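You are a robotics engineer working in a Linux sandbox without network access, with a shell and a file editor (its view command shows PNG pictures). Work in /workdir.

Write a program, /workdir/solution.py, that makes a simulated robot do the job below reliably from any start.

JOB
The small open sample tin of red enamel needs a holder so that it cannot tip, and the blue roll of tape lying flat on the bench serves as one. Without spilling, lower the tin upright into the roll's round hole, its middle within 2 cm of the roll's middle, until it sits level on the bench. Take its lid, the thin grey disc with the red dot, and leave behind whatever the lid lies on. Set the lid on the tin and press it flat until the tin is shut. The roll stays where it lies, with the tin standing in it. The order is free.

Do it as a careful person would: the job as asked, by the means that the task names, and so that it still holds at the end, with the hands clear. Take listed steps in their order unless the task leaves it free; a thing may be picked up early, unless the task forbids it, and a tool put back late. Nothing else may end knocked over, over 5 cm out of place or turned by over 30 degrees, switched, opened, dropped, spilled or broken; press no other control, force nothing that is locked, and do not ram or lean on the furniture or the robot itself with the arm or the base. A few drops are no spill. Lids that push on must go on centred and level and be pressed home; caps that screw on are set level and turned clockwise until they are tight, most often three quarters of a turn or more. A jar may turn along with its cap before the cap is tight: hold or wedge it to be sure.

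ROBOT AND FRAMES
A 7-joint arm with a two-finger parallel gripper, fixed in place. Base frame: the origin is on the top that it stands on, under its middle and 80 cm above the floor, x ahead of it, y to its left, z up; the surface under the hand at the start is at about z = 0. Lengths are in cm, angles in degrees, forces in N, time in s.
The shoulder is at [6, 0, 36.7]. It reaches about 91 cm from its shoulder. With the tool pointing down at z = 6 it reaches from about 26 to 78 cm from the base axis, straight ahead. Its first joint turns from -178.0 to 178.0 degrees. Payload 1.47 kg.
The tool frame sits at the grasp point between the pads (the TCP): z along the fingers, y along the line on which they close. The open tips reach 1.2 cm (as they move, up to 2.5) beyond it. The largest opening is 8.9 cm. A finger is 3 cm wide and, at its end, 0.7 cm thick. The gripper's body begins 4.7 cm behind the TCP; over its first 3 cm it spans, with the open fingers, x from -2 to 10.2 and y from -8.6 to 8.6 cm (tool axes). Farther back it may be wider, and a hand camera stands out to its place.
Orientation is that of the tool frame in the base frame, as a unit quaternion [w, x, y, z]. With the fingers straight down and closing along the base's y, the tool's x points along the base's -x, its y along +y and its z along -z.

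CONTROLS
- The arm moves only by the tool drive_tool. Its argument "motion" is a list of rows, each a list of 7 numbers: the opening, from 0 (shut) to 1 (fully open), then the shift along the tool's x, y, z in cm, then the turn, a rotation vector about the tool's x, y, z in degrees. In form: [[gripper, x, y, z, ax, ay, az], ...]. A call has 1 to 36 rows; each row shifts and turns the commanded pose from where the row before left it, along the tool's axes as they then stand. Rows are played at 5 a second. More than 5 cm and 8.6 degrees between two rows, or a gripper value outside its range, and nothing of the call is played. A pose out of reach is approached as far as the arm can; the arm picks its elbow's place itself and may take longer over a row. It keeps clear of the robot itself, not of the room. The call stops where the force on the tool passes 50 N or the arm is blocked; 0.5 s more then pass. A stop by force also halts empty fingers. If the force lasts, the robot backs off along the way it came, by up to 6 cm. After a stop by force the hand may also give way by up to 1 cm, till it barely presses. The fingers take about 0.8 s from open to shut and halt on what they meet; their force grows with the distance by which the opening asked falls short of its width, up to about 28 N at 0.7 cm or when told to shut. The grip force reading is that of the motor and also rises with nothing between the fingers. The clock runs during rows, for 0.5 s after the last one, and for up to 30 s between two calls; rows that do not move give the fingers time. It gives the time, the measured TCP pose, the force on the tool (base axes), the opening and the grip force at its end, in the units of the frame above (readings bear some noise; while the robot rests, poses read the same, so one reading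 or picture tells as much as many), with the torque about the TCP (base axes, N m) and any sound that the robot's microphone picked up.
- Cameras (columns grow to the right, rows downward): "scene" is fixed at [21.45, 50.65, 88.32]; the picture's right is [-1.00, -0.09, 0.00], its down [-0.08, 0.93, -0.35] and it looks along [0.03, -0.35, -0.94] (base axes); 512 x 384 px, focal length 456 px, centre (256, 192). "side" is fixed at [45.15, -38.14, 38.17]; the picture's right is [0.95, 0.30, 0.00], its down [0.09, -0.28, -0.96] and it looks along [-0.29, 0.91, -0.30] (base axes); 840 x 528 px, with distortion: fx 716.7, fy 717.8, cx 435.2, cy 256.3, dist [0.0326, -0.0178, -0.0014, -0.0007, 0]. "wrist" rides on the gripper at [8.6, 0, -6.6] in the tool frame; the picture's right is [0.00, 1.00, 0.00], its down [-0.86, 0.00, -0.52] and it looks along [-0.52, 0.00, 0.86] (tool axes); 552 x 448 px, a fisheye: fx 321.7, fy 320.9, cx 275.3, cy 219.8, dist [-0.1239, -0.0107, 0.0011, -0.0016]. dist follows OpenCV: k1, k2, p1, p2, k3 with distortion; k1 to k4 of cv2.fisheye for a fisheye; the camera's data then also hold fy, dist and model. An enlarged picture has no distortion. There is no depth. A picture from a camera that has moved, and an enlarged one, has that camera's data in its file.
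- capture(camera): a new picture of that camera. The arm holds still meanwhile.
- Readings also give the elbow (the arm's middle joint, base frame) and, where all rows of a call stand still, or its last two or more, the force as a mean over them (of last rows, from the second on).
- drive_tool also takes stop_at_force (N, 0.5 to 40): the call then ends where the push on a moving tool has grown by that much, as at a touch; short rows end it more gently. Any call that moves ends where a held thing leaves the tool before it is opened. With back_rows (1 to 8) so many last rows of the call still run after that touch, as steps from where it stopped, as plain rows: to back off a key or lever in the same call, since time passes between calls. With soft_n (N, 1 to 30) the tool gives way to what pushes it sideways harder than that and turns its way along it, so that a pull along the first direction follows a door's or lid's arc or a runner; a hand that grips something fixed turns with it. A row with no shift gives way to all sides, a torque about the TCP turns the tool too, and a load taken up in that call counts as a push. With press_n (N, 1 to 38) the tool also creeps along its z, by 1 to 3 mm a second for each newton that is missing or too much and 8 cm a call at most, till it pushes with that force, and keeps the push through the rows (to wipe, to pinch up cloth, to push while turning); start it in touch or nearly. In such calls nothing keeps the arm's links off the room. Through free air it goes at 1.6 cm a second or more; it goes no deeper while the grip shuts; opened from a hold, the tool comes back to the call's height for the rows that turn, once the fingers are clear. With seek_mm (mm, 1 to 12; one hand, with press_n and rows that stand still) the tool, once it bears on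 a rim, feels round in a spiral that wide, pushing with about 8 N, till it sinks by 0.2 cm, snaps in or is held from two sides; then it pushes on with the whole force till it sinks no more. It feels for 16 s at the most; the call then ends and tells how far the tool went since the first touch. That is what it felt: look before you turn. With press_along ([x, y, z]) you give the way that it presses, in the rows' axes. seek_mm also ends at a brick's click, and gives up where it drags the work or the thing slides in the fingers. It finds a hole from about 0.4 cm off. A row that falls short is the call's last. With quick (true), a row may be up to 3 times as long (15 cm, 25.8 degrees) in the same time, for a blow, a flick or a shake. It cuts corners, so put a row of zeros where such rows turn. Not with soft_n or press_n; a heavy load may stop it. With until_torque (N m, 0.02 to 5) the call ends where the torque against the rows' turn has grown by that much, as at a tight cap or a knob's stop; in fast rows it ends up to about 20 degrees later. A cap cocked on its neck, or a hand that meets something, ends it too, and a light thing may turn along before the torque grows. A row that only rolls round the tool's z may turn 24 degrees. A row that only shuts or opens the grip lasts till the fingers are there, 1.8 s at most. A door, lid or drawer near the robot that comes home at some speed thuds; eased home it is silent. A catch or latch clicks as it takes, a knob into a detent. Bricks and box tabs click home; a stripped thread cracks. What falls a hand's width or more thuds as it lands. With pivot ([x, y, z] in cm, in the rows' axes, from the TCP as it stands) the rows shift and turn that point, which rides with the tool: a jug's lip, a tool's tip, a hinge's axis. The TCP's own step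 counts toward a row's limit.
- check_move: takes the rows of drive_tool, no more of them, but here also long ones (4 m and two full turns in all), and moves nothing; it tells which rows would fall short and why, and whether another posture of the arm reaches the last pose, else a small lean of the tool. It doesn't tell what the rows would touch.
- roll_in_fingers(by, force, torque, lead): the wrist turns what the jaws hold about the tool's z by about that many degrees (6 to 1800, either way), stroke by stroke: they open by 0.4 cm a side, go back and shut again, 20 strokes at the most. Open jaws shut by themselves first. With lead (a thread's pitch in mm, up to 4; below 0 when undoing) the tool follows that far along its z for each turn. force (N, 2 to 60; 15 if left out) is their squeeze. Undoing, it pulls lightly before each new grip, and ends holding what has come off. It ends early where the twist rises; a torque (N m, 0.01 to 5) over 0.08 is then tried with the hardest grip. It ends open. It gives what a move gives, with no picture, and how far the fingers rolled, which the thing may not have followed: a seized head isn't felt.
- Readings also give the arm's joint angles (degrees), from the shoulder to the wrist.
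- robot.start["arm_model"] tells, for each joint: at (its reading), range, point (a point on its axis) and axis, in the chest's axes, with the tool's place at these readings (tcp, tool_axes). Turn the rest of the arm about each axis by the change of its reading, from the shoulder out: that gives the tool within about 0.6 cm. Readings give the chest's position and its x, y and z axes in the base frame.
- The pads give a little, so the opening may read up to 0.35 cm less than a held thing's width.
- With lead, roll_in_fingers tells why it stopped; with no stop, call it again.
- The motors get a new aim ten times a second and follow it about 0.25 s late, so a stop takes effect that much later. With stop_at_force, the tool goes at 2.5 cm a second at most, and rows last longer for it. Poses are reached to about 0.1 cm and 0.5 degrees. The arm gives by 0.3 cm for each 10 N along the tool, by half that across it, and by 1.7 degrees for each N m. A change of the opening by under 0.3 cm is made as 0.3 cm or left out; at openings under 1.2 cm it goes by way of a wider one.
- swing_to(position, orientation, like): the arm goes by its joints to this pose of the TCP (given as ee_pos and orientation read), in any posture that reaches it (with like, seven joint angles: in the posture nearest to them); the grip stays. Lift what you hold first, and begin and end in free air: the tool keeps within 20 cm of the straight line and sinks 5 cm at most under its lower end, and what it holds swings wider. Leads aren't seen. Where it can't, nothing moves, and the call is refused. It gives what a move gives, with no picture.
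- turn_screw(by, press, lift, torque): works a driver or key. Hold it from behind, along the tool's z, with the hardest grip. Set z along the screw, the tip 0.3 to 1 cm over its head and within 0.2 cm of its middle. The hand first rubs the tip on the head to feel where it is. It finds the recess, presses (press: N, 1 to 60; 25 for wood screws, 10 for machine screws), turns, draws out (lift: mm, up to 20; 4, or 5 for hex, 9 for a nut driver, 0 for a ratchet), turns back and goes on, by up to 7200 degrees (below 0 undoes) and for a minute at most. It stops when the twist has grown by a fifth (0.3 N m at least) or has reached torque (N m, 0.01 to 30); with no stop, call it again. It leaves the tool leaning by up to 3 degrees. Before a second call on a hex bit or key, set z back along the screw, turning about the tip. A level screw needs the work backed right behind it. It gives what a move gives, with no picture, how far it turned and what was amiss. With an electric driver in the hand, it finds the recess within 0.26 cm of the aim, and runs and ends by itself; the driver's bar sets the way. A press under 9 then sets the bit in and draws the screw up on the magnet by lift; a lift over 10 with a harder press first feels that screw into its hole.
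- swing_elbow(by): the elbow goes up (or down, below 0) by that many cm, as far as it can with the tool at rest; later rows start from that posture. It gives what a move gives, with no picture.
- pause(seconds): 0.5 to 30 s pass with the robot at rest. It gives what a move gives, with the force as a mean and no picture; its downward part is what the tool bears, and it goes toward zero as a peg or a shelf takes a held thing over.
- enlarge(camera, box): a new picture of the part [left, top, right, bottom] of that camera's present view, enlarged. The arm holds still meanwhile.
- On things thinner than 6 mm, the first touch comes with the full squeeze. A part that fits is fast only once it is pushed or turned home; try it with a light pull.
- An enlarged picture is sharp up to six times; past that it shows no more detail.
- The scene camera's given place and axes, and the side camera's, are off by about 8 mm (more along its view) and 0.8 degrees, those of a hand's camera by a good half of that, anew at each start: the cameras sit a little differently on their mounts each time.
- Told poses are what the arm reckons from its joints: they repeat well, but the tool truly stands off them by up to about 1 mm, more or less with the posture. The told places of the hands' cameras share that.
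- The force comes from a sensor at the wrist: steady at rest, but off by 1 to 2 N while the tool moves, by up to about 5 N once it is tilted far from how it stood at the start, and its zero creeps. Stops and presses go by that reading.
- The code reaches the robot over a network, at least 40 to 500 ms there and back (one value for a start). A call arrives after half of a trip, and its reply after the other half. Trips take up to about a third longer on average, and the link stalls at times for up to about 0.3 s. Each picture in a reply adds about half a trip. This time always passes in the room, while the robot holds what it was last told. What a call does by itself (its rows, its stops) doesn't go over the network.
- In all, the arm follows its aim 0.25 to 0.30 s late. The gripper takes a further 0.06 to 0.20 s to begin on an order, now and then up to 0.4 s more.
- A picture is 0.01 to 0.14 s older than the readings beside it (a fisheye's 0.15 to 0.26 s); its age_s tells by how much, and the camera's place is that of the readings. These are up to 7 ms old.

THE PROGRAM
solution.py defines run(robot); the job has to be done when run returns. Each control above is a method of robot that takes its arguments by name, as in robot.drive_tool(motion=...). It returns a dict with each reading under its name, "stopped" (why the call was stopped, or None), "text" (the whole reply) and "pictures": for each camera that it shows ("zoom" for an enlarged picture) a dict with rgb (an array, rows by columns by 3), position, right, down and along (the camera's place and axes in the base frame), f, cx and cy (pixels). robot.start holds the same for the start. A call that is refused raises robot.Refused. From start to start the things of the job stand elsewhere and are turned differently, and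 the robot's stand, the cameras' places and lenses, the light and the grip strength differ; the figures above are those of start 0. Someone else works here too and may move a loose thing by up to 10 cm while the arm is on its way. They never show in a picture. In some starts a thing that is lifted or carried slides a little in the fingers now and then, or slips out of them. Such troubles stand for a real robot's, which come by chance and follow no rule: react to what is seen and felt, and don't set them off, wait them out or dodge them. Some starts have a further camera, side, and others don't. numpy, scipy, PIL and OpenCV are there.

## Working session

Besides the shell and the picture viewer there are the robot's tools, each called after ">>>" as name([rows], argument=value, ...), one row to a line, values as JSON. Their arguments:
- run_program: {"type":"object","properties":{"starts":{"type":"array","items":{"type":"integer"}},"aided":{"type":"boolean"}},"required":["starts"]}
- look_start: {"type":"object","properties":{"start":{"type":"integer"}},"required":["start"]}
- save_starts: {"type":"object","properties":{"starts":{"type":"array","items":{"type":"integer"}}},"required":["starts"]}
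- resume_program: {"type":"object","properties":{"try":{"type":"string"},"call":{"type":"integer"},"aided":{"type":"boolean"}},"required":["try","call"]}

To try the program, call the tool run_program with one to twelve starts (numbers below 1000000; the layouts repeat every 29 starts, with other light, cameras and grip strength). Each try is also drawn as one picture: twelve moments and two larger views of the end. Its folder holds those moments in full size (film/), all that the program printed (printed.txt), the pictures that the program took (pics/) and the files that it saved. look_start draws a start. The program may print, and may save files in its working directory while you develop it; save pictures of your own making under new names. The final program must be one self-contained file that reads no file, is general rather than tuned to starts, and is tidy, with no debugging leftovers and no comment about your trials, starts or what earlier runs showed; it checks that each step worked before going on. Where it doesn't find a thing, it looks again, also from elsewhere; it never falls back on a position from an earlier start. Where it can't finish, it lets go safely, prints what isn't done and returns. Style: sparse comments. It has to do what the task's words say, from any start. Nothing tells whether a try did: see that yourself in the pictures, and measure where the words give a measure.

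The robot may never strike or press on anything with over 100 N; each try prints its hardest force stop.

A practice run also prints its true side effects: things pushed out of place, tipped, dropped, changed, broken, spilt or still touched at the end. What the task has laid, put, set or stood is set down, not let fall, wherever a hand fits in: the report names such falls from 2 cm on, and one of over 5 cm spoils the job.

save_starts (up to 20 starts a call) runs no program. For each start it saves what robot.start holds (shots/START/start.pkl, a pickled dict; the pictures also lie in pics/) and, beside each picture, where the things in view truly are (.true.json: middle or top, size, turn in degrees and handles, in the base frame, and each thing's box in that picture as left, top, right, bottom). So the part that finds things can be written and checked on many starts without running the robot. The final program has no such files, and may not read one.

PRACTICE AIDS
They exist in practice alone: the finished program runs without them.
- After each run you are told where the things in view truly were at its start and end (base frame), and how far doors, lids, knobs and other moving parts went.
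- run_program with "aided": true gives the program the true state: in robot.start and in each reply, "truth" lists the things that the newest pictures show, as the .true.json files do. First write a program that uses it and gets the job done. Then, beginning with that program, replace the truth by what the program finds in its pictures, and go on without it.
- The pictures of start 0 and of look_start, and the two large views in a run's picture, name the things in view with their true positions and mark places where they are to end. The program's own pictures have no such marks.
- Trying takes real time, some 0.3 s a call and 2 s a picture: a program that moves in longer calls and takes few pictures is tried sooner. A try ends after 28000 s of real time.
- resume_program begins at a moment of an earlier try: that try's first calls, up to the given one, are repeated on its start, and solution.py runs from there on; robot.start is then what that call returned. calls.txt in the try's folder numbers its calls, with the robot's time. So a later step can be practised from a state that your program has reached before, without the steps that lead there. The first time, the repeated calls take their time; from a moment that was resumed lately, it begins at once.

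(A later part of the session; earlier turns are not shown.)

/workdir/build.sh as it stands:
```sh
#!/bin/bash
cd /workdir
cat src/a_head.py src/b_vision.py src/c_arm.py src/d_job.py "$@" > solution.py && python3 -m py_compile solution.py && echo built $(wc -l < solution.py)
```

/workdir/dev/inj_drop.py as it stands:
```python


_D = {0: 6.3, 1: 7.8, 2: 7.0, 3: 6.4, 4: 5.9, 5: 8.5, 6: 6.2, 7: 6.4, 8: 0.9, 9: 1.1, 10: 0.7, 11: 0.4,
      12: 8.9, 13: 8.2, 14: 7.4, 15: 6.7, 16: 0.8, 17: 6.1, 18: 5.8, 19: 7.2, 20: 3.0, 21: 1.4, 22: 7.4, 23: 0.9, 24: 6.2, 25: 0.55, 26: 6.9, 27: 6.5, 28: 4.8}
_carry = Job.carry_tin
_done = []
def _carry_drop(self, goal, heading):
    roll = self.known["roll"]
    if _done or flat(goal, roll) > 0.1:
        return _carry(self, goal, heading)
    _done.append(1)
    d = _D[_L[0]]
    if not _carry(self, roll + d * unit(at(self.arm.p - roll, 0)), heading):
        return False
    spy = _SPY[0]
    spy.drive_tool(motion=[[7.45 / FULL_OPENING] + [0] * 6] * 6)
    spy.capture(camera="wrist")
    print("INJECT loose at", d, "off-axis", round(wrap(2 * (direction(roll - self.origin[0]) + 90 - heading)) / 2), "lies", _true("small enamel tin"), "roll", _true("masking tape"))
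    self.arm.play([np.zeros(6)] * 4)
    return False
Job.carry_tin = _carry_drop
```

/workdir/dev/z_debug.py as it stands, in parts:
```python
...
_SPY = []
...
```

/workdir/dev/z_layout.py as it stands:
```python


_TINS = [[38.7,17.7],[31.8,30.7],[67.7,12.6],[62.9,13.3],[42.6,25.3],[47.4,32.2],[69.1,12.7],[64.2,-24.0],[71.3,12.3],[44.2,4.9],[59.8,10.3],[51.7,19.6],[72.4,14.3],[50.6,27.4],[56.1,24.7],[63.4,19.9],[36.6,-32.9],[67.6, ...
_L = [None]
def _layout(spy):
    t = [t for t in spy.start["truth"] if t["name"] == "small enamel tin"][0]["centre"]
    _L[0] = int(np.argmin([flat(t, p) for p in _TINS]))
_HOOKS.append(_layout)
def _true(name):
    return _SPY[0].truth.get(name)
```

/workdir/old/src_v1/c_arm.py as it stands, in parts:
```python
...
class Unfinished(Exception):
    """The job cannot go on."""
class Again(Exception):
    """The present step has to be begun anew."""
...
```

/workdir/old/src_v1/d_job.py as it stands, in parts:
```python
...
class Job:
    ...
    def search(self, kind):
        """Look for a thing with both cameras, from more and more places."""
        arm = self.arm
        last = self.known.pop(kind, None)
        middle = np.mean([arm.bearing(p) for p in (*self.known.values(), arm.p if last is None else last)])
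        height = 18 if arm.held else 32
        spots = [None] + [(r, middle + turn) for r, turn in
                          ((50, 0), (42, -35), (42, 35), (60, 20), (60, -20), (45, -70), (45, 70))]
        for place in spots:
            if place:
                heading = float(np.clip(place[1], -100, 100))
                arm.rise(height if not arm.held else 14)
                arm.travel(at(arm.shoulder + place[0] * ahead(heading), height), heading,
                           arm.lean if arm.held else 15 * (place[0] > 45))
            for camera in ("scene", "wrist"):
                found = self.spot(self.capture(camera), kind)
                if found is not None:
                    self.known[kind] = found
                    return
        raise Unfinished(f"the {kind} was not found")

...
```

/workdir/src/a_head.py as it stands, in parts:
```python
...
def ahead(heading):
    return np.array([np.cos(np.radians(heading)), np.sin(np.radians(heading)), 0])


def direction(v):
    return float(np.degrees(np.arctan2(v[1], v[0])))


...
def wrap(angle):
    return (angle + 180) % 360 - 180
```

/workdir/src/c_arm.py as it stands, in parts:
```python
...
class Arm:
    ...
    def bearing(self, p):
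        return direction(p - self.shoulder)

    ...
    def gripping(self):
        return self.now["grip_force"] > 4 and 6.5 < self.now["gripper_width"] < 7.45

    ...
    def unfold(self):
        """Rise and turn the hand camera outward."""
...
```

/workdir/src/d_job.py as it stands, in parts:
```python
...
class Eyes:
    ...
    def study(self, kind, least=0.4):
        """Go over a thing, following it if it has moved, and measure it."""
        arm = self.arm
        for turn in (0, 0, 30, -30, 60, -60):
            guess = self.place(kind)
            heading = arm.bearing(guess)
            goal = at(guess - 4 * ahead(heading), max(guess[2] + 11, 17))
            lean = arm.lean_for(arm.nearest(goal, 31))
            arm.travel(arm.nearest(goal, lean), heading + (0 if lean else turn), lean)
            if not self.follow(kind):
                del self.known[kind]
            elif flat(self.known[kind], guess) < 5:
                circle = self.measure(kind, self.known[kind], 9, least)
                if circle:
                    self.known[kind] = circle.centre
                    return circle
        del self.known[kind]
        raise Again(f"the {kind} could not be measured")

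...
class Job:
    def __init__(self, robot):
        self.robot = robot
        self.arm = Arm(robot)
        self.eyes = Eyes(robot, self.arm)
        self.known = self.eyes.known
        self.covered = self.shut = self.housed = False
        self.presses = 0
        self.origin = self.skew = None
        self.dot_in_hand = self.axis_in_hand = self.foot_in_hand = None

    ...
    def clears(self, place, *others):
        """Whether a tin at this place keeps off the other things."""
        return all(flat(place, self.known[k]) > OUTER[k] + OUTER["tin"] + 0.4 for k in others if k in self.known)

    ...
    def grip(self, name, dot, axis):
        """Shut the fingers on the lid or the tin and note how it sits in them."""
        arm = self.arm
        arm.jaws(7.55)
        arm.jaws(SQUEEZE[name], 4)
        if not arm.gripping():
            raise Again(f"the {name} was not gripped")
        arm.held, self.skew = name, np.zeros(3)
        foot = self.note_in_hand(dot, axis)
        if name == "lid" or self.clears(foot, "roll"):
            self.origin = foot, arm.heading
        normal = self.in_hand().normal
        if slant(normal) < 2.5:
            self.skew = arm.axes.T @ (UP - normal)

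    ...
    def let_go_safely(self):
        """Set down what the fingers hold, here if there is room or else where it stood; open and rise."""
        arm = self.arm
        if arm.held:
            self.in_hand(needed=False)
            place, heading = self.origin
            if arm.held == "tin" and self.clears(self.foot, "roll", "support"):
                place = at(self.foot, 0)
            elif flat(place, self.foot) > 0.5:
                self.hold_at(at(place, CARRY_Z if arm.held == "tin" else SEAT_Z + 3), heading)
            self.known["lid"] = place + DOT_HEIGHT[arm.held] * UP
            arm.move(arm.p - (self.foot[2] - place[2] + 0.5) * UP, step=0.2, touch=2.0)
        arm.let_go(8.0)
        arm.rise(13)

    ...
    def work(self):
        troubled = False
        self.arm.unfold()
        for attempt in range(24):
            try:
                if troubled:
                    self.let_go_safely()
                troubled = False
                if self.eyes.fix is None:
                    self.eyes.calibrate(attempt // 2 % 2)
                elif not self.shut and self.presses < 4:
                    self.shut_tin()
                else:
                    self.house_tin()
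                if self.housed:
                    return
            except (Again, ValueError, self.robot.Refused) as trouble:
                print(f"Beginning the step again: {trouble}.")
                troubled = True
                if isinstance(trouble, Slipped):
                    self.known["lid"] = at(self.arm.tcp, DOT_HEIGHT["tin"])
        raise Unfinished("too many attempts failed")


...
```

View /workdir/runs/014_start94/film.png

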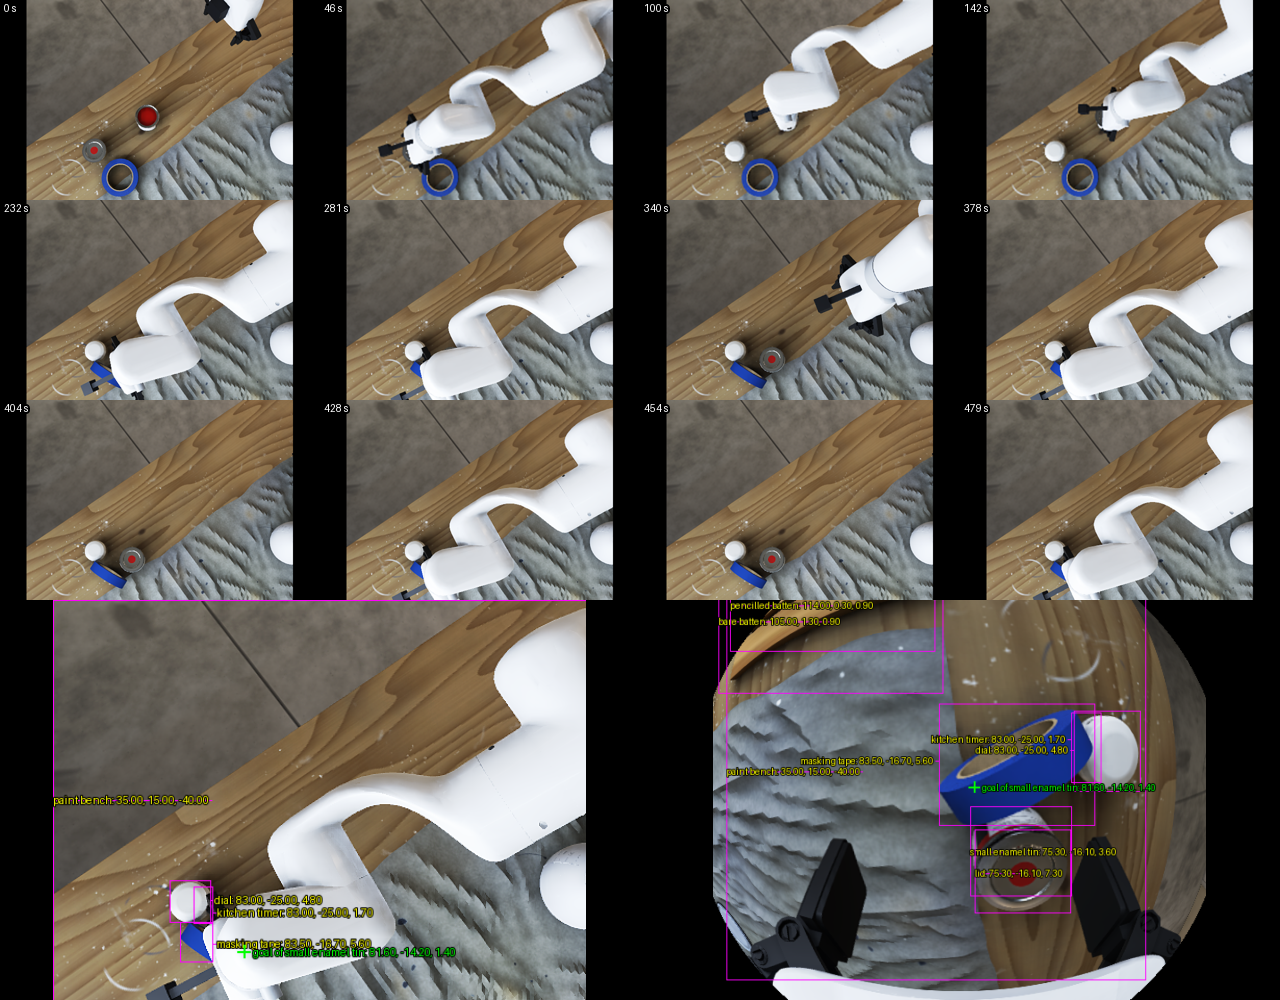

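```bash
cd /workdir && cp -r src old/src_v3 && python3 - <<'EOF'
import re
def sub(path, old, new, count=1):
    s = open(path).read()
    assert s.count(old) >= 1, (path, old)
    assert count != 1 or s.count(old) == 1, (path, old, s.count(old))
    open(path, 'w').write(s.replace(old, new))
sub('src/c_arm.py', 'self.now["grip_force"] > 4 and 6.5 < self.now["gripper_width"] < 7.45', 'self.now["grip_force"] > 4 and self.now["gripper_width"] > 6.5')
sub('src/d_job.py', '''        del self.known[kind]
        raise Again(f"the {kind} could not be measured")''', '''        self.known.pop(kind, None)
        raise Again(f"the {kind} could not be measured")''')
sub('src/d_job.py', '''        self.origin = self.skew = None
        self.dot_in_hand = self.axis_in_hand = self.foot_in_hand = None''', '''        self.origin = {}
        self.dot_in_hand = self.axis_in_hand = self.foot_in_hand = self.skew = None''')
sub('src/d_job.py', '''        if name == "lid" or self.clears(foot, "roll"):
            self.origin = foot, arm.heading''', '''        if name == "lid" or name not in self.origin or self.clears(foot, "roll"):
            self.origin[name] = foot, arm.heading''')
sub('src/d_job.py', 'place, heading = self.origin\n', 'place, heading = self.origin[arm.held]\n')
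sub('src/d_job.py', 'direction(roll - self.origin[0]) + 90', 'direction(roll - self.origin["tin"][0]) + 90')
sub('src/d_job.py', '''        troubled = False
        self.arm.unfold()
        for attempt in range(24):
            try:
                if troubled:
                    self.let_go_safely()
                troubled = False
''', '''        troubles, troubled = [], False
        self.arm.unfold()
        for attempt in range(24):
            try:
                if troubled:
                    self.let_go_safely()
                troubled = False
''')
sub('src/d_job.py', '''                print(f"Beginning the step again: {trouble}.")
                troubled = True
''', '''                troubles.append(str(trouble))
                if troubles.count(str(trouble)) > 5:
                    raise Unfinished(trouble)
                print(f"Beginning the step again: {trouble}.")
                troubled = True
''')
sub('dev/inj_drop.py', 'self.origin[0]', 'self.origin["tin"][0]')
EOF
./build.sh dev/z_debug.py dev/z_layout.py dev/inj_drop.py
```

```text
built 1025
```

>>> run_program(starts=[91,120], aided=true)

```text
start 91: the program ran to its end; ended at 142 s after 101 calls; force stops 0; side effects: none; picture: runs/015_start91/film.png
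truly, at the start (base frame, cm): small enamel tin middle [42.6, 25.3, 3.6], turned -96.0 degrees; paint bench middle [28.3, -14.1, -40.0], turned 135.0 degrees; masking tape middle [25.9, 32.3, 1.3], turned 135.0 degrees; lid middle [22.6, 48.1, 6.4], turned 135.0 degrees; dial middle [22.6, 48.1, 4.8], turned to 0.0 degrees (shut 0.0, open 355.0); spray cup middle [34.5, -12.3, 6.0], turned 135.0 degrees
truly, at the end (base frame, cm): small enamel tin middle [26.0, 32.3, 3.6], turned -99.0 degrees; paint bench middle [28.3, -14.1, -40.0], turned 135.0 degrees; lid middle [26.0, 32.3, 7.3], turned 96.0 degrees; masking tape middle [25.9, 32.3, 1.3], turned 135.0 degrees; dial middle [22.6, 48.1, 4.8], turned to 0.0 degrees (shut 0.0, open 355.0); kitchen timer middle [22.6, 48.1, 1.7], turned 135.0 degrees; bare batten middle [-10.2, 46.4, 0.9], turned -137.0 degrees; spray cup middle [34.5, -12.3, 6.0], turned 135.0 degrees
truly, parts that move: dial turns from 0 (shut) to 355 (open) degrees: 0 at the start, 0 to 0 on the way, 0 at the end
INJECT loose at 5.9 off-axis -1 lies ([31.4, 29.9, 6.0], 2) roll ([25.9, 32.3, 1.3], 0)
Done: the tin is shut and stands in the roll.

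start 120: the program ran to its end; ended at 189 s after 146 calls; force stops 0; side effects: none; picture: runs/015_start120/film.png
truly, at the start (base frame, cm): small enamel tin middle [42.6, 25.3, 3.6], turned -96.0 degrees; paint bench middle [28.3, -14.1, -40.0], turned 135.0 degrees; masking tape middle [25.9, 32.3, 1.3], turned 135.0 degrees; lid middle [22.6, 48.1, 6.4], turned 135.0 degrees; dial middle [22.6, 48.1, 4.8], turned to 0.0 degrees (shut 0.0, open 355.0); kitchen timer middle [22.6, 48.1, 1.7], turned 135.0 degrees
truly, at the end (base frame, cm): small enamel tin middle [25.8, 32.4, 3.6], turned -97.0 degrees; paint bench middle [28.3, -14.1, -40.0], turned 135.0 degrees; lid middle [25.8, 32.4, 7.3], turned 91.0 degrees; masking tape middle [25.8, 32.4, 1.3], turned 133.0 degrees; dial middle [22.6, 48.1, 4.8], turned to 0.0 degrees (shut 0.0, open 355.0); kitchen timer middle [22.6, 48.1, 1.7], turned 135.0 degrees; bare batten middle [-10.2, 46.4, 0.9], turned -137.0 degrees; spray cup middle [34.5, -12.3, 6.0], turned 135.0 degrees
truly, parts that move: dial turns from 0 (shut) to 355 (open) degrees: 0 at the start, 0 to 0 on the way, 0 at the end
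Beginning the step again: the tin has slid to the fingertips.
Beginning the step again: the tin has slid to the fingertips.
INJECT loose at 5.9 off-axis -2 lies ([31.3, 29.8, 6.0], 4) roll ([25.8, 32.4, 1.3], 1)
Done: the tin is shut and stands in the roll.
```

```bash
cd /workdir && python3 dev/summ.py 015; awk '/^7[0-9] /{p=1} /^125 /{p=0} p' runs/015_start120/trace.txt | grep -v "measure lid" | cut -c1-150
```

```text
015_start91  fit0.014 T snap@25 aim_at_roll-None T F2.3 | hand 1.3 1.3 1.4 -1.9 -2.0 -2.0 -0.8 -0.8 -0.9
015_start120  fit0.012 T snap@22 no-lid aim_at_roll-None no-lid aim_at_roll-None T F3.7 | hand 1.4 1.4 1.4 -2.0 1.6 1.6 -2.0 -2.0 1.7 1.7 -2.0 -2.0 -1.9 -0.8 -0.8 -0.8
70 jaws<grip<take_tin 98.1 [42.61, 25.36, 5.49] F [0.0, 0.3, 0.6] w 7.13 27.8   | [0.05, 0.04, 0.01] [22.6, 28.9, 10.3, 132.3, -15.0, 19.9, -23.8]
      TRUE small enamel tin ([42.6, 25.3, 3.6], 0)
      TRUE lid ([42.6, 25.3, 7.3], 0)
71 enlarge<measure<in_hand<grip<take_tin enlarge {'camera': 'wrist', 'box': [180, 260, 383, 448]}
   >> in_hand C([42.68 25.38  7.44] n[0.005 0.017] 180) [ 0.035  0.057 -1.953]
72 move<rise<take_tin 100.8 [42.57, 25.4, 9.09] F [0.5, -0.3, -1.5] w 7.08 27.3   | [0.0, 0.08, 0.0] [20.7, 22.8, 12.9, 133.5, -12.4, 24.9, -25.7]
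      TRUE small enamel tin ([42.5, 25.3, 3.6], 0)
      TRUE lid ([42.5, 25.3, 7.3], 0)
73 enlarge<measure<in_hand<carry_tin<aim_at_roll enlarge {'camera': 'wrist', 'box': [182, 259, 386, 448]}
74 enlarge<measure<in_hand<carry_tin<aim_at_roll enlarge {'camera': 'wrist', 'box': [196, 216, 369, 389]}
      TRUE lid ([42.6, 25.3, 7.3], 0)
   >> in_hand C([42.61 25.4   7.46] n[-0.001 -0.007] 180) [0.016 0.031 1.634]
75 enlarge<measure<in_hand<let_go_safely enlarge {'camera': 'wrist', 'box': [201, 202, 362, 364]}
   >> in_hand C([42.61 25.4   7.46] n[-0.001 -0.007] 180) [0.024 0.031 1.625]
76 move<let_go_safely 102.1 [42.68, 25.42, 9.1] F [0.7, -0.3, -2.2] w 7.08 27.0 stopped in row 2: the force on the tool changed by  | [0.04, 0.11, 0.0
      TRUE small enamel tin ([42.6, 25.3, 3.6], 0)
      TRUE lid ([42.7, 25.3, 7.3], 0)
77 jaws<let_go<let_go_safely 103.7 [42.67, 25.42, 9.09] F [0.6, -0.5, -0.1] w 8.03 0.0   | [0.07, 0.09, 0.0] [20.6, 22.9, 13.0, 133.3, -12.4, 25.0, -2
      TRUE small enamel tin ([42.7, 25.3, 3.6], 0)
78 jaws<let_go<let_go_safely 104.9 [42.67, 25.42, 9.09] F [0.6, -0.3, 0.0] w 8.84 0.1   | [0.04, 0.08, 0.0] [20.6, 22.9, 13.0, 133.3, -12.4, 25.0, -25
79 move<rise<let_go_safely 106.3 [42.61, 25.39, 12.95] F [0.5, -0.2, -0.1] w 8.84 0.1   | [0.03, 0.07, 0.0] [18.8, 16.7, 15.5, 133.7, -9.1, 30.6, -28.
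80 move<rise<travel<study 107.7 [42.59, 25.34, 17.01] F [0.4, -0.2, -0.1] w 8.84 0.1   | [0.03, 0.06, 0.0] [17.6, 10.7, 17.1, 133.2, -5.6, 36.9, -30.7
81 move<travel<study 110.5 [23.85, 28.84, 16.96] F [0.5, -0.3, 0.0] w 8.84 0.1   | [0.05, 0.08, 0.0] [30.1, -8.3, 29.2, 154.9, 7.5, 32.7, -5.8]
82 capture<follow<study capture {'camera': 'wrist'}
   >> follow roll True 
83 enlarge<measure<study enlarge {'camera': 'wrist', 'box': [196, 26, 359, 189]}
   >> measure roll C([26.01 32.34  2.53] n[0. 0.] 180) 
84 move<rise<travel<study 111.9 [23.83, 28.9, 18.41] F [0.2, -0.5, 0.1] w 8.84 0.0   | [0.08, 0.04, 0.0] [30.7, -11.1, 28.8, 154.1, 9.1, 36.0, -6.8]
85 move<travel<study 114.5 [39.3, 23.09, 18.38] F [0.3, -0.3, 0.1] w 8.84 0.0   | [0.04, 0.05, 0.0] [16.6, 2.0, 18.0, 141.1, -0.7, 37.1, 0.5]
86 capture<follow<study capture {'camera': 'wrist'}
   >> follow lid True 
87 enlarge<measure<study enlarge {'camera': 'wrist', 'box': [227, 69, 330, 172]}
88 move<travel<take_tin 117.3 [42.71, 25.39, 11.13] F [0.2, -0.5, 0.1] w 8.84 0.1   | [0.07, 0.03, 0.0] [15.6, 20.1, 18.1, 133.5, -13.2, 28.1, -25.4]
89 enlarge<measure<look_closer<take_tin enlarge {'camera': 'wrist', 'box': [208, 180, 352, 325]}
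   >> look_closer ([42.723 25.416  7.469] [0. 0. 1.]) 
90 move<settle<take_tin 118.8 [42.69, 25.4, 9.98] F [0.3, 0.0, 0.3] w 8.84 0.0   | [-0.01, 0.04, 0.0] [16.2, 21.9, 17.2, 133.4, -14.4, 26.5, -24.5]
91 move<take_tin 121.8 [42.71, 25.39, 5.46] F [0.1, -0.4, 0.4] w 8.84 0.1   | [0.05, 0.02, 0.01] [19.3, 29.4, 13.1, 132.0, -18.8, 20.4, -21.2]
92 jaws<grip<take_tin 123.2 [42.7, 25.39, 5.46] F [0.2, -0.5, 0.5] w 7.57 0.1   | [0.07, 0.04, 0.01] [19.3, 29.4, 13.1, 132.0, -18.8, 20.4, -21.2]
93 jaws<grip<take_tin 125.0 [42.71, 25.39, 5.47] F [0.4, -0.3, 0.7] w 7.08 28.8   | [0.05, 0.0, 0.0] [19.3, 29.4, 13.1, 132.0, -18.8, 20.3, -21.2]
94 enlarge<measure<in_hand<grip<take_tin enlarge {'camera': 'wrist', 'box': [180, 260, 384, 448]}
   >> in_hand C([42.77 25.47  7.44] n[0.004 0.016] 180) [ 0.095  0.028 -1.974]
95 move<rise<take_tin 127.7 [42.68, 25.35, 9.01] F [0.3, -0.5, -2.3] w 7.08 27.8   | [0.07, 0.04, 0.01] [16.7, 23.4, 16.5, 133.2, -15.5, 25.1, -23.7]
      TRUE small enamel tin ([42.7, 25.3, 7.1], 0)
      TRUE lid ([42.7, 25.3, 10.9], 0)
96 enlarge<measure<in_hand<carry_tin<aim_at_roll enlarge {'camera': 'wrist', 'box': [180, 258, 386, 448]}
   >> in_hand C([42.75 25.43 10.98] n[0.001 0.001] 180) [ 0.098  0.036 -1.971]
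97 move<hold_at<carry_tin<aim_at_roll<lower_tin 130.3 [38.94, 26.91, 9.1] F [0.3, -0.5, 0.1] w 7.19 0.1 stopped in row 3: the force on the tool change
      TRUE small enamel tin ([38.8, 26.6, 3.6], 0)
      TRUE lid ([38.8, 26.6, 7.3], 0)
98 move<hold_at<carry_tin<aim_at_roll<lower_tin 131.8 [38.95, 26.92, 9.13] F [-1.0, -1.3, 3.3] w 7.08 25.6   | [0.04, 0.07, 0.01] [20.0, 20.7, 17.4, 1
   >> aim_at_roll None 
99 enlarge<measure<in_hand<carry_tin<aim_at_roll enlarge {'camera': 'wrist', 'box': [180, 257, 386, 448]}
100 enlarge<measure<in_hand<carry_tin<aim_at_roll enlarge {'camera': 'wrist', 'box': [195, 215, 369, 389]}
   >> in_hand C([38.88 26.69  7.48] n[-0.002 -0.007] 180) [-0.23   0.017  1.655]
101 enlarge<measure<in_hand<let_go_safely enlarge {'camera': 'wrist', 'box': [201, 208, 360, 367]}
   >> in_hand C([38.88 26.7   7.48] n[-0.002 -0.006] 180) [-0.227  0.018  1.651]
102 move<let_go_safely 133.0 [38.95, 26.92, 9.13] F [0.3, -0.6, 0.5] w 7.08 25.8 stopped in row 2: the force on the tool changed by  | [0.05, 0.08, 0.
103 jaws<let_go<let_go_safely 134.6 [38.95, 26.92, 9.13] F [0.4, -0.6, -0.1] w 8.03 0.1   | [0.09, 0.05, 0.0] [20.0, 20.7, 17.4, 137.7, -15.6, 23.3, -
104 jaws<let_go<let_go_safely 136.0 [38.94, 26.92, 9.13] F [0.3, -0.4, 0.0] w 8.84 0.0   | [0.05, 0.04, 0.01] [20.0, 20.7, 17.4, 137.7, -15.6, 23.3, -
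105 move<rise<let_go_safely 137.4 [38.93, 26.88, 12.94] F [0.2, -0.5, 0.0] w 8.84 0.0   | [0.07, 0.04, 0.0] [17.4, 14.1, 20.9, 138.2, -10.5, 29.0, -22
106 move<rise<travel<study 138.8 [38.9, 26.85, 17.0] F [0.5, -0.5, -0.1] w 8.84 0.0   | [0.07, 0.08, 0.0] [16.0, 7.6, 23.1, 137.7, -5.3, 35.5, -26.0]
107 move<travel<study 141.4 [23.87, 28.92, 16.99] F [0.4, -0.5, 0.1] w 8.84 0.0   | [0.08, 0.07, 0.0] [26.5, -8.5, 33.0, 154.6, 8.6, 32.9, -6.1]
108 capture<follow<study capture {'camera': 'wrist'}
   >> follow roll True 
109 enlarge<measure<study enlarge {'camera': 'wrist', 'box': [196, 26, 359, 189]}
   >> measure roll C([26.   32.32  2.53] n[0. 0.] 180) 
110 move<rise<travel<study 142.8 [23.87, 28.93, 18.4] F [0.4, -0.3, 0.1] w 8.84 0.0   | [0.04, 0.06, 0.0] [27.2, -11.4, 32.3, 154.0, 10.3, 36.2, -7.4]
111 move<travel<study 145.2 [35.79, 24.18, 18.42] F [0.3, -0.1, 0.0] w 8.84 0.1   | [0.01, 0.04, 0.0] [15.2, -2.1, 23.9, 145.6, 1.7, 36.3, -1.4]
112 capture<follow<study capture {'camera': 'wrist'}
   >> follow lid True 
113 enlarge<measure<study enlarge {'camera': 'wrist', 'box': [230, 72, 332, 174]}
114 move<travel<take_tin 147.8 [38.83, 26.63, 11.11] F [0.3, -0.3, 0.3] w 8.84 0.1   | [0.04, 0.05, 0.01] [15.9, 17.1, 21.6, 138.8, -14.3, 25.7, -14.5
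115 enlarge<measure<look_closer<take_tin enlarge {'camera': 'wrist', 'box': [209, 180, 354, 325]}
   >> look_closer ([38.874 26.653  7.427] [0. 0. 1.]) 
116 move<settle<take_tin 149.3 [38.86, 26.61, 10.04] F [0.3, -0.1, 0.2] w 8.84 0.0   | [0.02, 0.04, 0.01] [16.7, 19.0, 20.4, 138.6, -16.0, 24.1, -13.4
117 move<take_tin 152.4 [38.87, 26.62, 5.48] F [0.6, -0.1, 0.1] w 8.84 0.0   | [0.02, 0.08, 0.01] [21.0, 27.0, 14.7, 137.0, -22.0, 17.7, -8.8]
118 jaws<grip<take_tin 153.8 [38.87, 26.62, 5.48] F [0.5, -0.1, 0.2] w 7.57 0.1   | [0.01, 0.08, 0.0] [21.0, 27.0, 14.7, 137.0, -22.0, 17.7, -8.7]
119 jaws<grip<take_tin 155.4 [38.87, 26.64, 5.49] F [0.2, 0.4, 0.4] w 7.16 28.0   | [0.0, 0.05, 0.01] [21.0, 27.0, 14.7, 137.0, -22.1, 17.7, -8.7]
      TRUE small enamel tin ([38.9, 26.6, 3.6], 0)
      TRUE lid ([38.9, 26.6, 7.3], 0)
120 enlarge<measure<in_hand<grip<take_tin enlarge {'camera': 'wrist', 'box': [180, 259, 383, 448]}
   >> in_hand C([38.91 26.68  7.45] n[0.007 0.014] 180) [ 0.07   0.021 -1.956]
121 move<rise<take_tin 158.1 [38.87, 26.62, 9.02] F [0.5, -0.1, -2.1] w 7.16 28.5   | [0.02, 0.07, 0.0] [17.5, 20.7, 19.3, 138.4, -17.5, 22.6, -12.2]
      TRUE small enamel tin ([38.9, 26.6, 7.1], 0)
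      TRUE lid ([38.9, 26.6, 10.9], 0)
122 enlarge<measure<in_hand<carry_tin<aim_at_roll enlarge {'camera': 'wrist', 'box': [180, 258, 384, 448]}
   >> in_hand C([38.92 26.67 11.  ] n[0.001 0.   ] 180) [ 0.081  0.028 -1.975]
123 move<hold_at<carry_tin<aim_at_roll<lower_tin 160.3 [35.31, 28.09, 9.08] F [0.5, -0.2, -2.2] w 7.16 28.1   | [0.03, 0.06, 0.01] [20.1, 18.7, 21.1, 
      TRUE small enamel tin ([35.3, 28.0, 7.2], 0)
      TRUE lid ([35.3, 28.0, 10.9], 0)
124 enlarge<measure<in_hand<carry_tin<aim_at_roll enlarge {'camera': 'wrist', 'box': [180, 258, 385, 448]}
      TRUE lid ([35.3, 28.1, 10.9], 0)
   >> in_hand C([35.34 28.16 11.01] n[0.001 0.002] 180) [ 0.087  0.002 -1.926]
```

```bash
cd /workdir && cat > dev/inj_move.py <<'EOF'


_rng = []
def _shift(job, kind, tag):
    if not _rng:
        _rng.append(np.random.default_rng(int(_SPY[0].start["pictures"]["scene"]["position"][0] * 1000) % 100000))
    r = _rng[0]
    d, a = r.choice([1.5, 3, 6, 10, 10]), r.uniform(0, 360)
    if kind in job.known:
        job.known[kind] = job.known[kind] + d * ahead(a)
        print(f"INJECT {tag}: {kind} off by {d} toward {wrap(a - job.arm.bearing(job.known[kind])):.0f}")
_once = set()
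def _after(name, *kinds):
    f = getattr(Job, name)
    def _w(self, *a, **k):
        r = f(self, *a, **k)
        if name not in _once:
            _once.add(name)
            for kind in kinds:
                _shift(self, kind, name)
        return r
    setattr(Job, name, _w)
_after("__init__", "lid", "tin", "roll")
_after("take_lid", "tin")
_after("press_lid", "lid", "roll")
_after("take_tin", "roll")
EOF
./build.sh dev/z_debug.py dev/inj_move.py
```

```text
built 1020
```

>>> run_program(starts=[116,117,118,119,122,123,125,132,138,140], aided=true)

```text
start 116: the program ran to its end; ended at 322 s after 189 calls; force stops 0; side effects: none; picture: runs/016_start116/film.png
truly, at the start (base frame, cm): small enamel tin middle [38.7, 17.7, 3.6], turned 118.0 degrees; paint bench middle [28.3, -14.1, -40.0], turned 135.0 degrees; spray cup middle [34.5, -12.3, 6.0], turned 135.0 degrees; water bottle cap middle [47.6, -22.2, 0.6], turned 135.0 degrees; paint can key middle [45.0, -35.7, 0.3], turned 174.0 degrees; dust sheet middle [19.4, -23.0, 0.0], its own corners [[91.6, -38.5, 0.0], [3.9, 49.1, 0.0], [-52.7, -7.4, 0.0], [35.0, -95.1, 0.0]], 100% lying open
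truly, at the end (base frame, cm): small enamel tin middle [42.5, 35.9, 3.6], turned 117.0 degrees; paint bench middle [28.3, -14.1, -40.0], turned 135.0 degrees; lid middle [42.5, 35.9, 7.3], turned 92.0 degrees; masking tape middle [42.6, 35.8, 1.3], turned 135.0 degrees; dial middle [22.6, 48.1, 4.8], turned to 0.0 degrees (shut 0.0, open 355.0); kitchen timer middle [22.6, 48.1, 1.7], turned 135.0 degrees
truly, parts that move: dial turns from 0 (shut) to 355 (open) degrees: 0 at the start, 0 to 0 on the way, 0 at the end
INJECT __init__: lid off by 10.0 toward -50
INJECT __init__: tin off by 3.0 toward -47
INJECT __init__: roll off by 3.0 toward 25
INJECT take_lid: tin off by 6.0 toward 56
INJECT press_lid: lid off by 3.0 toward -21
INJECT press_lid: roll off by 6.0 toward -91
INJECT take_tin: roll off by 10.0 toward 10
Beginning the step again: the roll is not seen under the tin.
Done: the tin is shut and stands in the roll.

start 117: the program ran to its end; ended at 137 s after 101 calls; force stops 0; side effects: none; picture: runs/016_start117/film.png
truly, at the start (base frame, cm): small enamel tin middle [31.8, 30.7, 3.6], turned 33.0 degrees; paint bench middle [28.3, -14.1, -40.0], turned 135.0 degrees; masking tape middle [50.7, 34.0, 1.3], turned 135.0 degrees; lid middle [22.6, 48.1, 6.4], turned 135.0 degrees; dial middle [22.6, 48.1, 4.8], turned to 0.0 degrees (shut 0.0, open 355.0)
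truly, at the end (base frame, cm): small enamel tin middle [50.8, 34.0, 3.6], turned 35.0 degrees; paint bench middle [28.3, -14.1, -40.0], turned 135.0 degrees; lid middle [50.8, 34.0, 7.3], turned 117.0 degrees; masking tape middle [50.7, 34.0, 1.3], turned 135.0 degrees; dial middle [22.6, 48.1, 4.8], turned to 0.0 degrees (shut 0.0, open 355.0); kitchen timer middle [22.6, 48.1, 1.7], turned 135.0 degrees
truly, parts that move: dial turns from 0 (shut) to 355 (open) degrees: 0 at the start, 0 to 0 on the way, 0 at the end
INJECT __init__: lid off by 3.0 toward 1
INJECT __init__: tin off by 3.0 toward 86
INJECT __init__: roll off by 1.5 toward -179
INJECT take_lid: tin off by 1.5 toward 98
INJECT press_lid: lid off by 3.0 toward -124
INJECT press_lid: roll off by 3.0 toward -31
INJECT take_tin: roll off by 3.0 toward -70
Done: the tin is shut and stands in the roll.

start 118: the program ran to its end; ended at 161 s after 112 calls; force stops 0; side effects: none; picture: runs/016_start118/film.png
truly, at the start (base frame, cm): small enamel tin middle [67.7, 12.6, 3.6], turned 42.0 degrees; paint bench middle [28.3, -14.1, -40.0], turned 135.0 degrees; spray cup middle [34.5, -12.3, 6.0], turned 135.0 degrees; water bottle cap middle [47.6, -22.2, 0.6], turned 135.0 degrees; paint can key middle [45.0, -35.7, 0.3], turned 174.0 degrees; dust sheet middle [19.4, -23.0, 0.0], its own corners [[91.6, -38.5, 0.0], [3.9, 49.1, 0.0], [-52.7, -7.4, 0.0], [35.0, -95.1, 0.0]], 100% lying open; stir stick middle [38.8, -40.8, 0.2], turned 125.0 degrees; masking tape middle [37.2, 24.7, 1.3], turned 135.0 degrees
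truly, at the end (base frame, cm): small enamel tin middle [37.1, 24.7, 3.6], turned 44.0 degrees; paint bench middle [28.3, -14.1, -40.0], turned 135.0 degrees; lid middle [37.1, 24.7, 7.3], turned 78.0 degrees; masking tape middle [37.2, 24.7, 1.3], turned 135.0 degrees; dial middle [22.6, 48.1, 4.8], turned to 0.0 degrees (shut 0.0, open 355.0); kitchen timer middle [22.6, 48.1, 1.7], turned 135.0 degrees; spray cup middle [34.5, -12.3, 6.0], turned 135.0 degrees
truly, parts that move: dial turns from 0 (shut) to 355 (open) degrees: 0 at the start, 0 to 0 on the way, 0 at the end
INJECT __init__: lid off by 10.0 toward 23
INJECT __init__: tin off by 10.0 toward 90
INJECT __init__: roll off by 10.0 toward 2
INJECT take_lid: tin off by 10.0 toward -40
INJECT press_lid: lid off by 3.0 toward 85
INJECT press_lid: roll off by 6.0 toward -22
INJECT take_tin: roll off by 3.0 toward 93
Done: the tin is shut and stands in the roll.

start 119: the program ran to its end; ended at 169 s after 113 calls; force stops 0; side effects: none; picture: runs/016_start119/film.png
truly, at the start (base frame, cm): small enamel tin middle [62.9, 13.3, 3.6], turned -143.0 degrees; paint bench middle [28.3, -14.1, -40.0], turned 135.0 degrees; lid middle [22.6, 48.1, 6.4], turned 135.0 degrees; dial middle [22.6, 48.1, 4.8], turned to 0.0 degrees (shut 0.0, open 355.0); kitchen timer middle [22.6, 48.1, 1.7], turned 135.0 degrees; masking tape middle [43.5, 22.4, 1.3], turned 135.0 degrees
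truly, at the end (base frame, cm): small enamel tin middle [43.5, 22.3, 3.6], turned -140.0 degrees; paint bench middle [28.3, -14.1, -40.0], turned 135.0 degrees; lid middle [43.5, 22.3, 7.3], turned 73.0 degrees; masking tape middle [43.5, 22.4, 1.3], turned 135.0 degrees; dial middle [22.6, 48.1, 4.8], turned to 0.0 degrees (shut 0.0, open 355.0); spray cup middle [34.5, -12.3, 6.0], turned 135.0 degrees; kitchen timer middle [22.6, 48.1, 1.7], turned 135.0 degrees
truly, parts that move: dial turns from 0 (shut) to 355 (open) degrees: 0 at the start, 0 to 0 on the way, 0 at the end
INJECT __init__: lid off by 10.0 toward 17
INJECT __init__: tin off by 6.0 toward 144
INJECT __init__: roll off by 1.5 toward 158
INJECT take_lid: tin off by 6.0 toward 52
INJECT press_lid: lid off by 10.0 toward 33
INJECT press_lid: roll off by 1.5 toward -2
INJECT take_tin: roll off by 3.0 toward -101
Done: the tin is shut and stands in the roll.

start 122: the program ran to its end; ended at 163 s after 114 calls; force stops 0; side effects: none; picture: runs/016_start122/film.png
truly, at the start (base frame, cm): small enamel tin middle [69.1, 12.7, 3.6], turned 30.0 degrees; paint bench middle [28.3, -14.1, -40.0], turned 135.0 degrees; masking tape middle [31.6, 40.5, 1.3], turned 135.0 degrees; lid middle [22.6, 48.1, 6.4], turned 135.0 degrees; dial middle [22.6, 48.1, 4.8], turned to 0.0 degrees (shut 0.0, open 355.0); kitchen timer middle [22.6, 48.1, 1.7], turned 135.0 degrees; spray cup middle [34.5, -12.3, 6.0], turned 135.0 degrees
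truly, at the end (base frame, cm): small enamel tin middle [31.6, 40.4, 3.6], turned 32.0 degrees; paint bench middle [28.3, -14.1, -40.0], turned 135.0 degrees; lid middle [31.6, 40.4, 7.3], turned 77.0 degrees; masking tape middle [31.6, 40.5, 1.3], turned 135.0 degrees; dial middle [22.6, 48.1, 4.8], turned to 0.0 degrees (shut 0.0, open 355.0); kitchen timer middle [22.6, 48.1, 1.7], turned 135.0 degrees; bare batten middle [-9.1, 47.4, 0.9], turned -137.0 degrees
truly, parts that move: dial turns from 0 (shut) to 355 (open) degrees: 0 at the start, 0 to 0 on the way, 0 at the end
INJECT __init__: lid off by 1.5 toward -35
INJECT __init__: tin off by 6.0 toward 45
INJECT __init__: roll off by 1.5 toward -63
INJECT take_lid: tin off by 1.5 toward 56
INJECT press_lid: lid off by 1.5 toward 86
INJECT press_lid: roll off by 10.0 toward -110
INJECT take_tin: roll off by 3.0 toward 72
Done: the tin is shut and stands in the roll.

start 123: the program ran to its end; ended at 168 s after 111 calls; force stops 0; side effects: none; picture: runs/016_start123/film.png
truly, at the start (base frame, cm): small enamel tin middle [64.2, -24.0, 3.6], turned -101.0 degrees; paint bench middle [35.0, 15.0, -40.0], turned 0.0 degrees
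truly, at the end (base frame, cm): small enamel tin middle [81.6, -14.2, 3.6], turned -89.0 degrees; paint bench middle [35.0, 15.0, -40.0], turned 0.0 degrees; lid middle [81.6, -14.3, 7.4], turned 7.0 degrees; masking tape middle [81.6, -14.2, 1.3], turned 0.0 degrees; dial middle [83.0, -25.0, 4.8], turned to 0.0 degrees (shut 0.0, open 355.0); kitchen timer middle [83.0, -25.0, 1.7], turned 0.0 degrees; bare batten middle [105.0, 1.3, 0.9], turned 88.0 degrees; pencilled batten middle [114.0, 0.3, 0.9], turned 92.0 degrees
truly, parts that move: dial turns from 0 (shut) to 355 (open) degrees: 0 at the start, 0 to 0 on the way, 0 at the end
INJECT __init__: lid off by 10.0 toward -15
INJECT __init__: tin off by 6.0 toward -1
INJECT __init__: roll off by 3.0 toward 54
INJECT take_lid: tin off by 10.0 toward -96
INJECT press_lid: lid off by 10.0 toward 15
INJECT press_lid: roll off by 3.0 toward 143
INJECT take_tin: roll off by 6.0 toward -100
Done: the tin is shut and stands in the roll.

start 125: the program ran to its end; ended at 170 s after 115 calls; force stops 0; side effects: none; picture: runs/016_start125/film.png
truly, at the start (base frame, cm): small enamel tin middle [44.2, 4.9, 3.6], turned -41.0 degrees; paint bench middle [24.7, -17.7, -40.0], turned 135.0 degrees; lid middle [19.1, 44.5, 6.4], turned 135.0 degrees; dial middle [19.1, 44.5, 4.8], turned to 0.0 degrees (shut 0.0, open 355.0); kitchen timer middle [19.1, 44.5, 1.7], turned 135.0 degrees; masking tape middle [24.3, 54.2, 1.3], turned 135.0 degrees; bare batten middle [-12.7, 43.8, 0.9], turned -137.0 degrees; pencilled batten middle [-18.4, 50.9, 0.9], turned -133.0 degrees
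truly, at the end (base frame, cm): small enamel tin middle [24.1, 54.2, 3.6], turned -37.0 degrees; paint bench middle [24.7, -17.7, -40.0], turned 135.0 degrees; lid middle [24.1, 54.2, 7.3], turned 67.0 degrees; dial middle [19.1, 44.5, 4.8], turned to 0.0 degrees (shut 0.0, open 355.0); masking tape middle [24.2, 54.2, 1.3], turned 135.0 degrees; kitchen timer middle [19.1, 44.5, 1.7], turned 135.0 degrees; bare batten middle [-12.7, 43.8, 0.9], turned -137.0 degrees; pencilled batten middle [-18.4, 50.9, 0.9], turned -133.0 degrees
truly, parts that move: dial turns from 0 (shut) to 355 (open) degrees: 0 at the start, 0 to 0 on the way, 0 at the end
INJECT __init__: lid off by 10.0 toward -146
INJECT __init__: roll off by 6.0 toward 68
INJECT take_lid: tin off by 1.5 toward -32
INJECT press_lid: lid off by 10.0 toward -10
INJECT press_lid: roll off by 1.5 toward 163
INJECT take_tin: roll off by 3.0 toward 41
Done: the tin is shut and stands in the roll.

start 132: the program ran to its end; ended at 165 s after 106 calls; force stops 0; side effects: none; picture: runs/016_start132/film.png
truly, at the start (base frame, cm): small enamel tin middle [36.6, -32.9, 3.6], turned 142.0 degrees; paint bench middle [35.0, 15.0, -40.0], turned 0.0 degrees; spray cup middle [31.9, 9.3, 6.0], turned 0.0 degrees
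truly, at the end (base frame, cm): small enamel tin middle [73.8, -14.4, 3.6], turned 149.0 degrees; paint bench middle [35.0, 15.0, -40.0], turned 0.0 degrees; lid middle [73.8, -14.5, 7.4], turned -26.0 degrees; masking tape middle [73.9, -14.5, 1.3], turned 0.0 degrees; dial middle [83.0, -25.0, 4.8], turned to 0.0 degrees (shut 0.0, open 355.0); kitchen timer middle [83.0, -25.0, 1.7], turned 0.0 degrees; bare batten middle [105.0, -0.3, 0.9], turned 88.0 degrees
truly, parts that move: dial turns from 0 (shut) to 355 (open) degrees: 0 at the start, 0 to 0 on the way, 0 at the end
INJECT __init__: lid off by 6.0 toward 27
INJECT __init__: tin off by 6.0 toward 126
INJECT __init__: roll off by 3.0 toward 137
INJECT take_lid: tin off by 10.0 toward 147
INJECT press_lid: lid off by 10.0 toward -25
INJECT press_lid: roll off by 3.0 toward -141
INJECT take_tin: roll off by 3.0 toward 147
Done: the tin is shut and stands in the roll.

start 138: the program ran to its end; ended at 141 s after 107 calls; force stops 0; side effects: none; picture: runs/016_start138/film.png
truly, at the start (base frame, cm): small enamel tin middle [59.4, -28.1, 3.6], turned -20.0 degrees; paint bench middle [35.0, 15.0, -40.0], turned 0.0 degrees
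truly, at the end (base frame, cm): small enamel tin middle [72.3, -15.7, 3.6], turned -21.0 degrees; paint bench middle [35.0, 15.0, -40.0], turned 0.0 degrees; lid middle [72.3, -15.7, 7.4], turned -17.0 degrees; masking tape middle [72.2, -15.8, 1.3], turned 0.0 degrees; dial middle [83.0, -25.0, 4.8], turned to 0.1 degrees (shut 0.0, open 355.0); kitchen timer middle [83.0, -25.0, 1.7], turned 0.0 degrees
truly, parts that move: dial turns from 0 (shut) to 355 (open) degrees: 0 at the start, 0 to 0.1 on the way, 0.1 at the end
INJECT __init__: lid off by 3.0 toward 159
INJECT __init__: tin off by 6.0 toward -9
INJECT __init__: roll off by 6.0 toward 11
INJECT take_lid: tin off by 6.0 toward 50
INJECT press_lid: lid off by 10.0 toward 74
INJECT press_lid: roll off by 1.5 toward 91
INJECT take_tin: roll off by 6.0 toward -106
Done: the tin is shut and stands in the roll.

start 140: the program ran to its end; ended at 239 s after 158 calls; force stops 0; side effects: none; picture: runs/016_start140/film.png
truly, at the start (base frame, cm): small enamel tin middle [57.1, -18.6, 3.6], turned -69.0 degrees; paint bench middle [35.0, 15.0, -40.0], turned 0.0 degrees
truly, at the end (base frame, cm): small enamel tin middle [77.0, -13.1, 3.6], turned -54.0 degrees; paint bench middle [35.0, 15.0, -40.0], turned 0.0 degrees; lid middle [77.0, -13.1, 7.4], turned 5.0 degrees; masking tape middle [77.0, -13.1, 1.3], turned 0.0 degrees; dial middle [83.0, -25.0, 4.8], turned to 0.0 degrees (shut 0.0, open 355.0); kitchen timer middle [83.0, -25.0, 1.7], turned 0.0 degrees; bare batten middle [105.0, 3.6, 0.9], turned 88.0 degrees
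truly, parts that move: dial turns from 0 (shut) to 355 (open) degrees: 0 at the start, 0 to 0 on the way, 0 at the end
INJECT __init__: lid off by 1.5 toward -20
INJECT __init__: tin off by 3.0 toward 82
INJECT __init__: roll off by 10.0 toward 74
INJECT take_lid: tin off by 10.0 toward -52
INJECT press_lid: lid off by 10.0 toward -105
INJECT press_lid: roll off by 6.0 toward -2
INJECT take_tin: roll off by 10.0 toward -95
Beginning the step again: the tin has slid to the fingertips.
Beginning the step again: the tin has slid to the fingertips.
Done: the tin is shut and stands in the roll.
```

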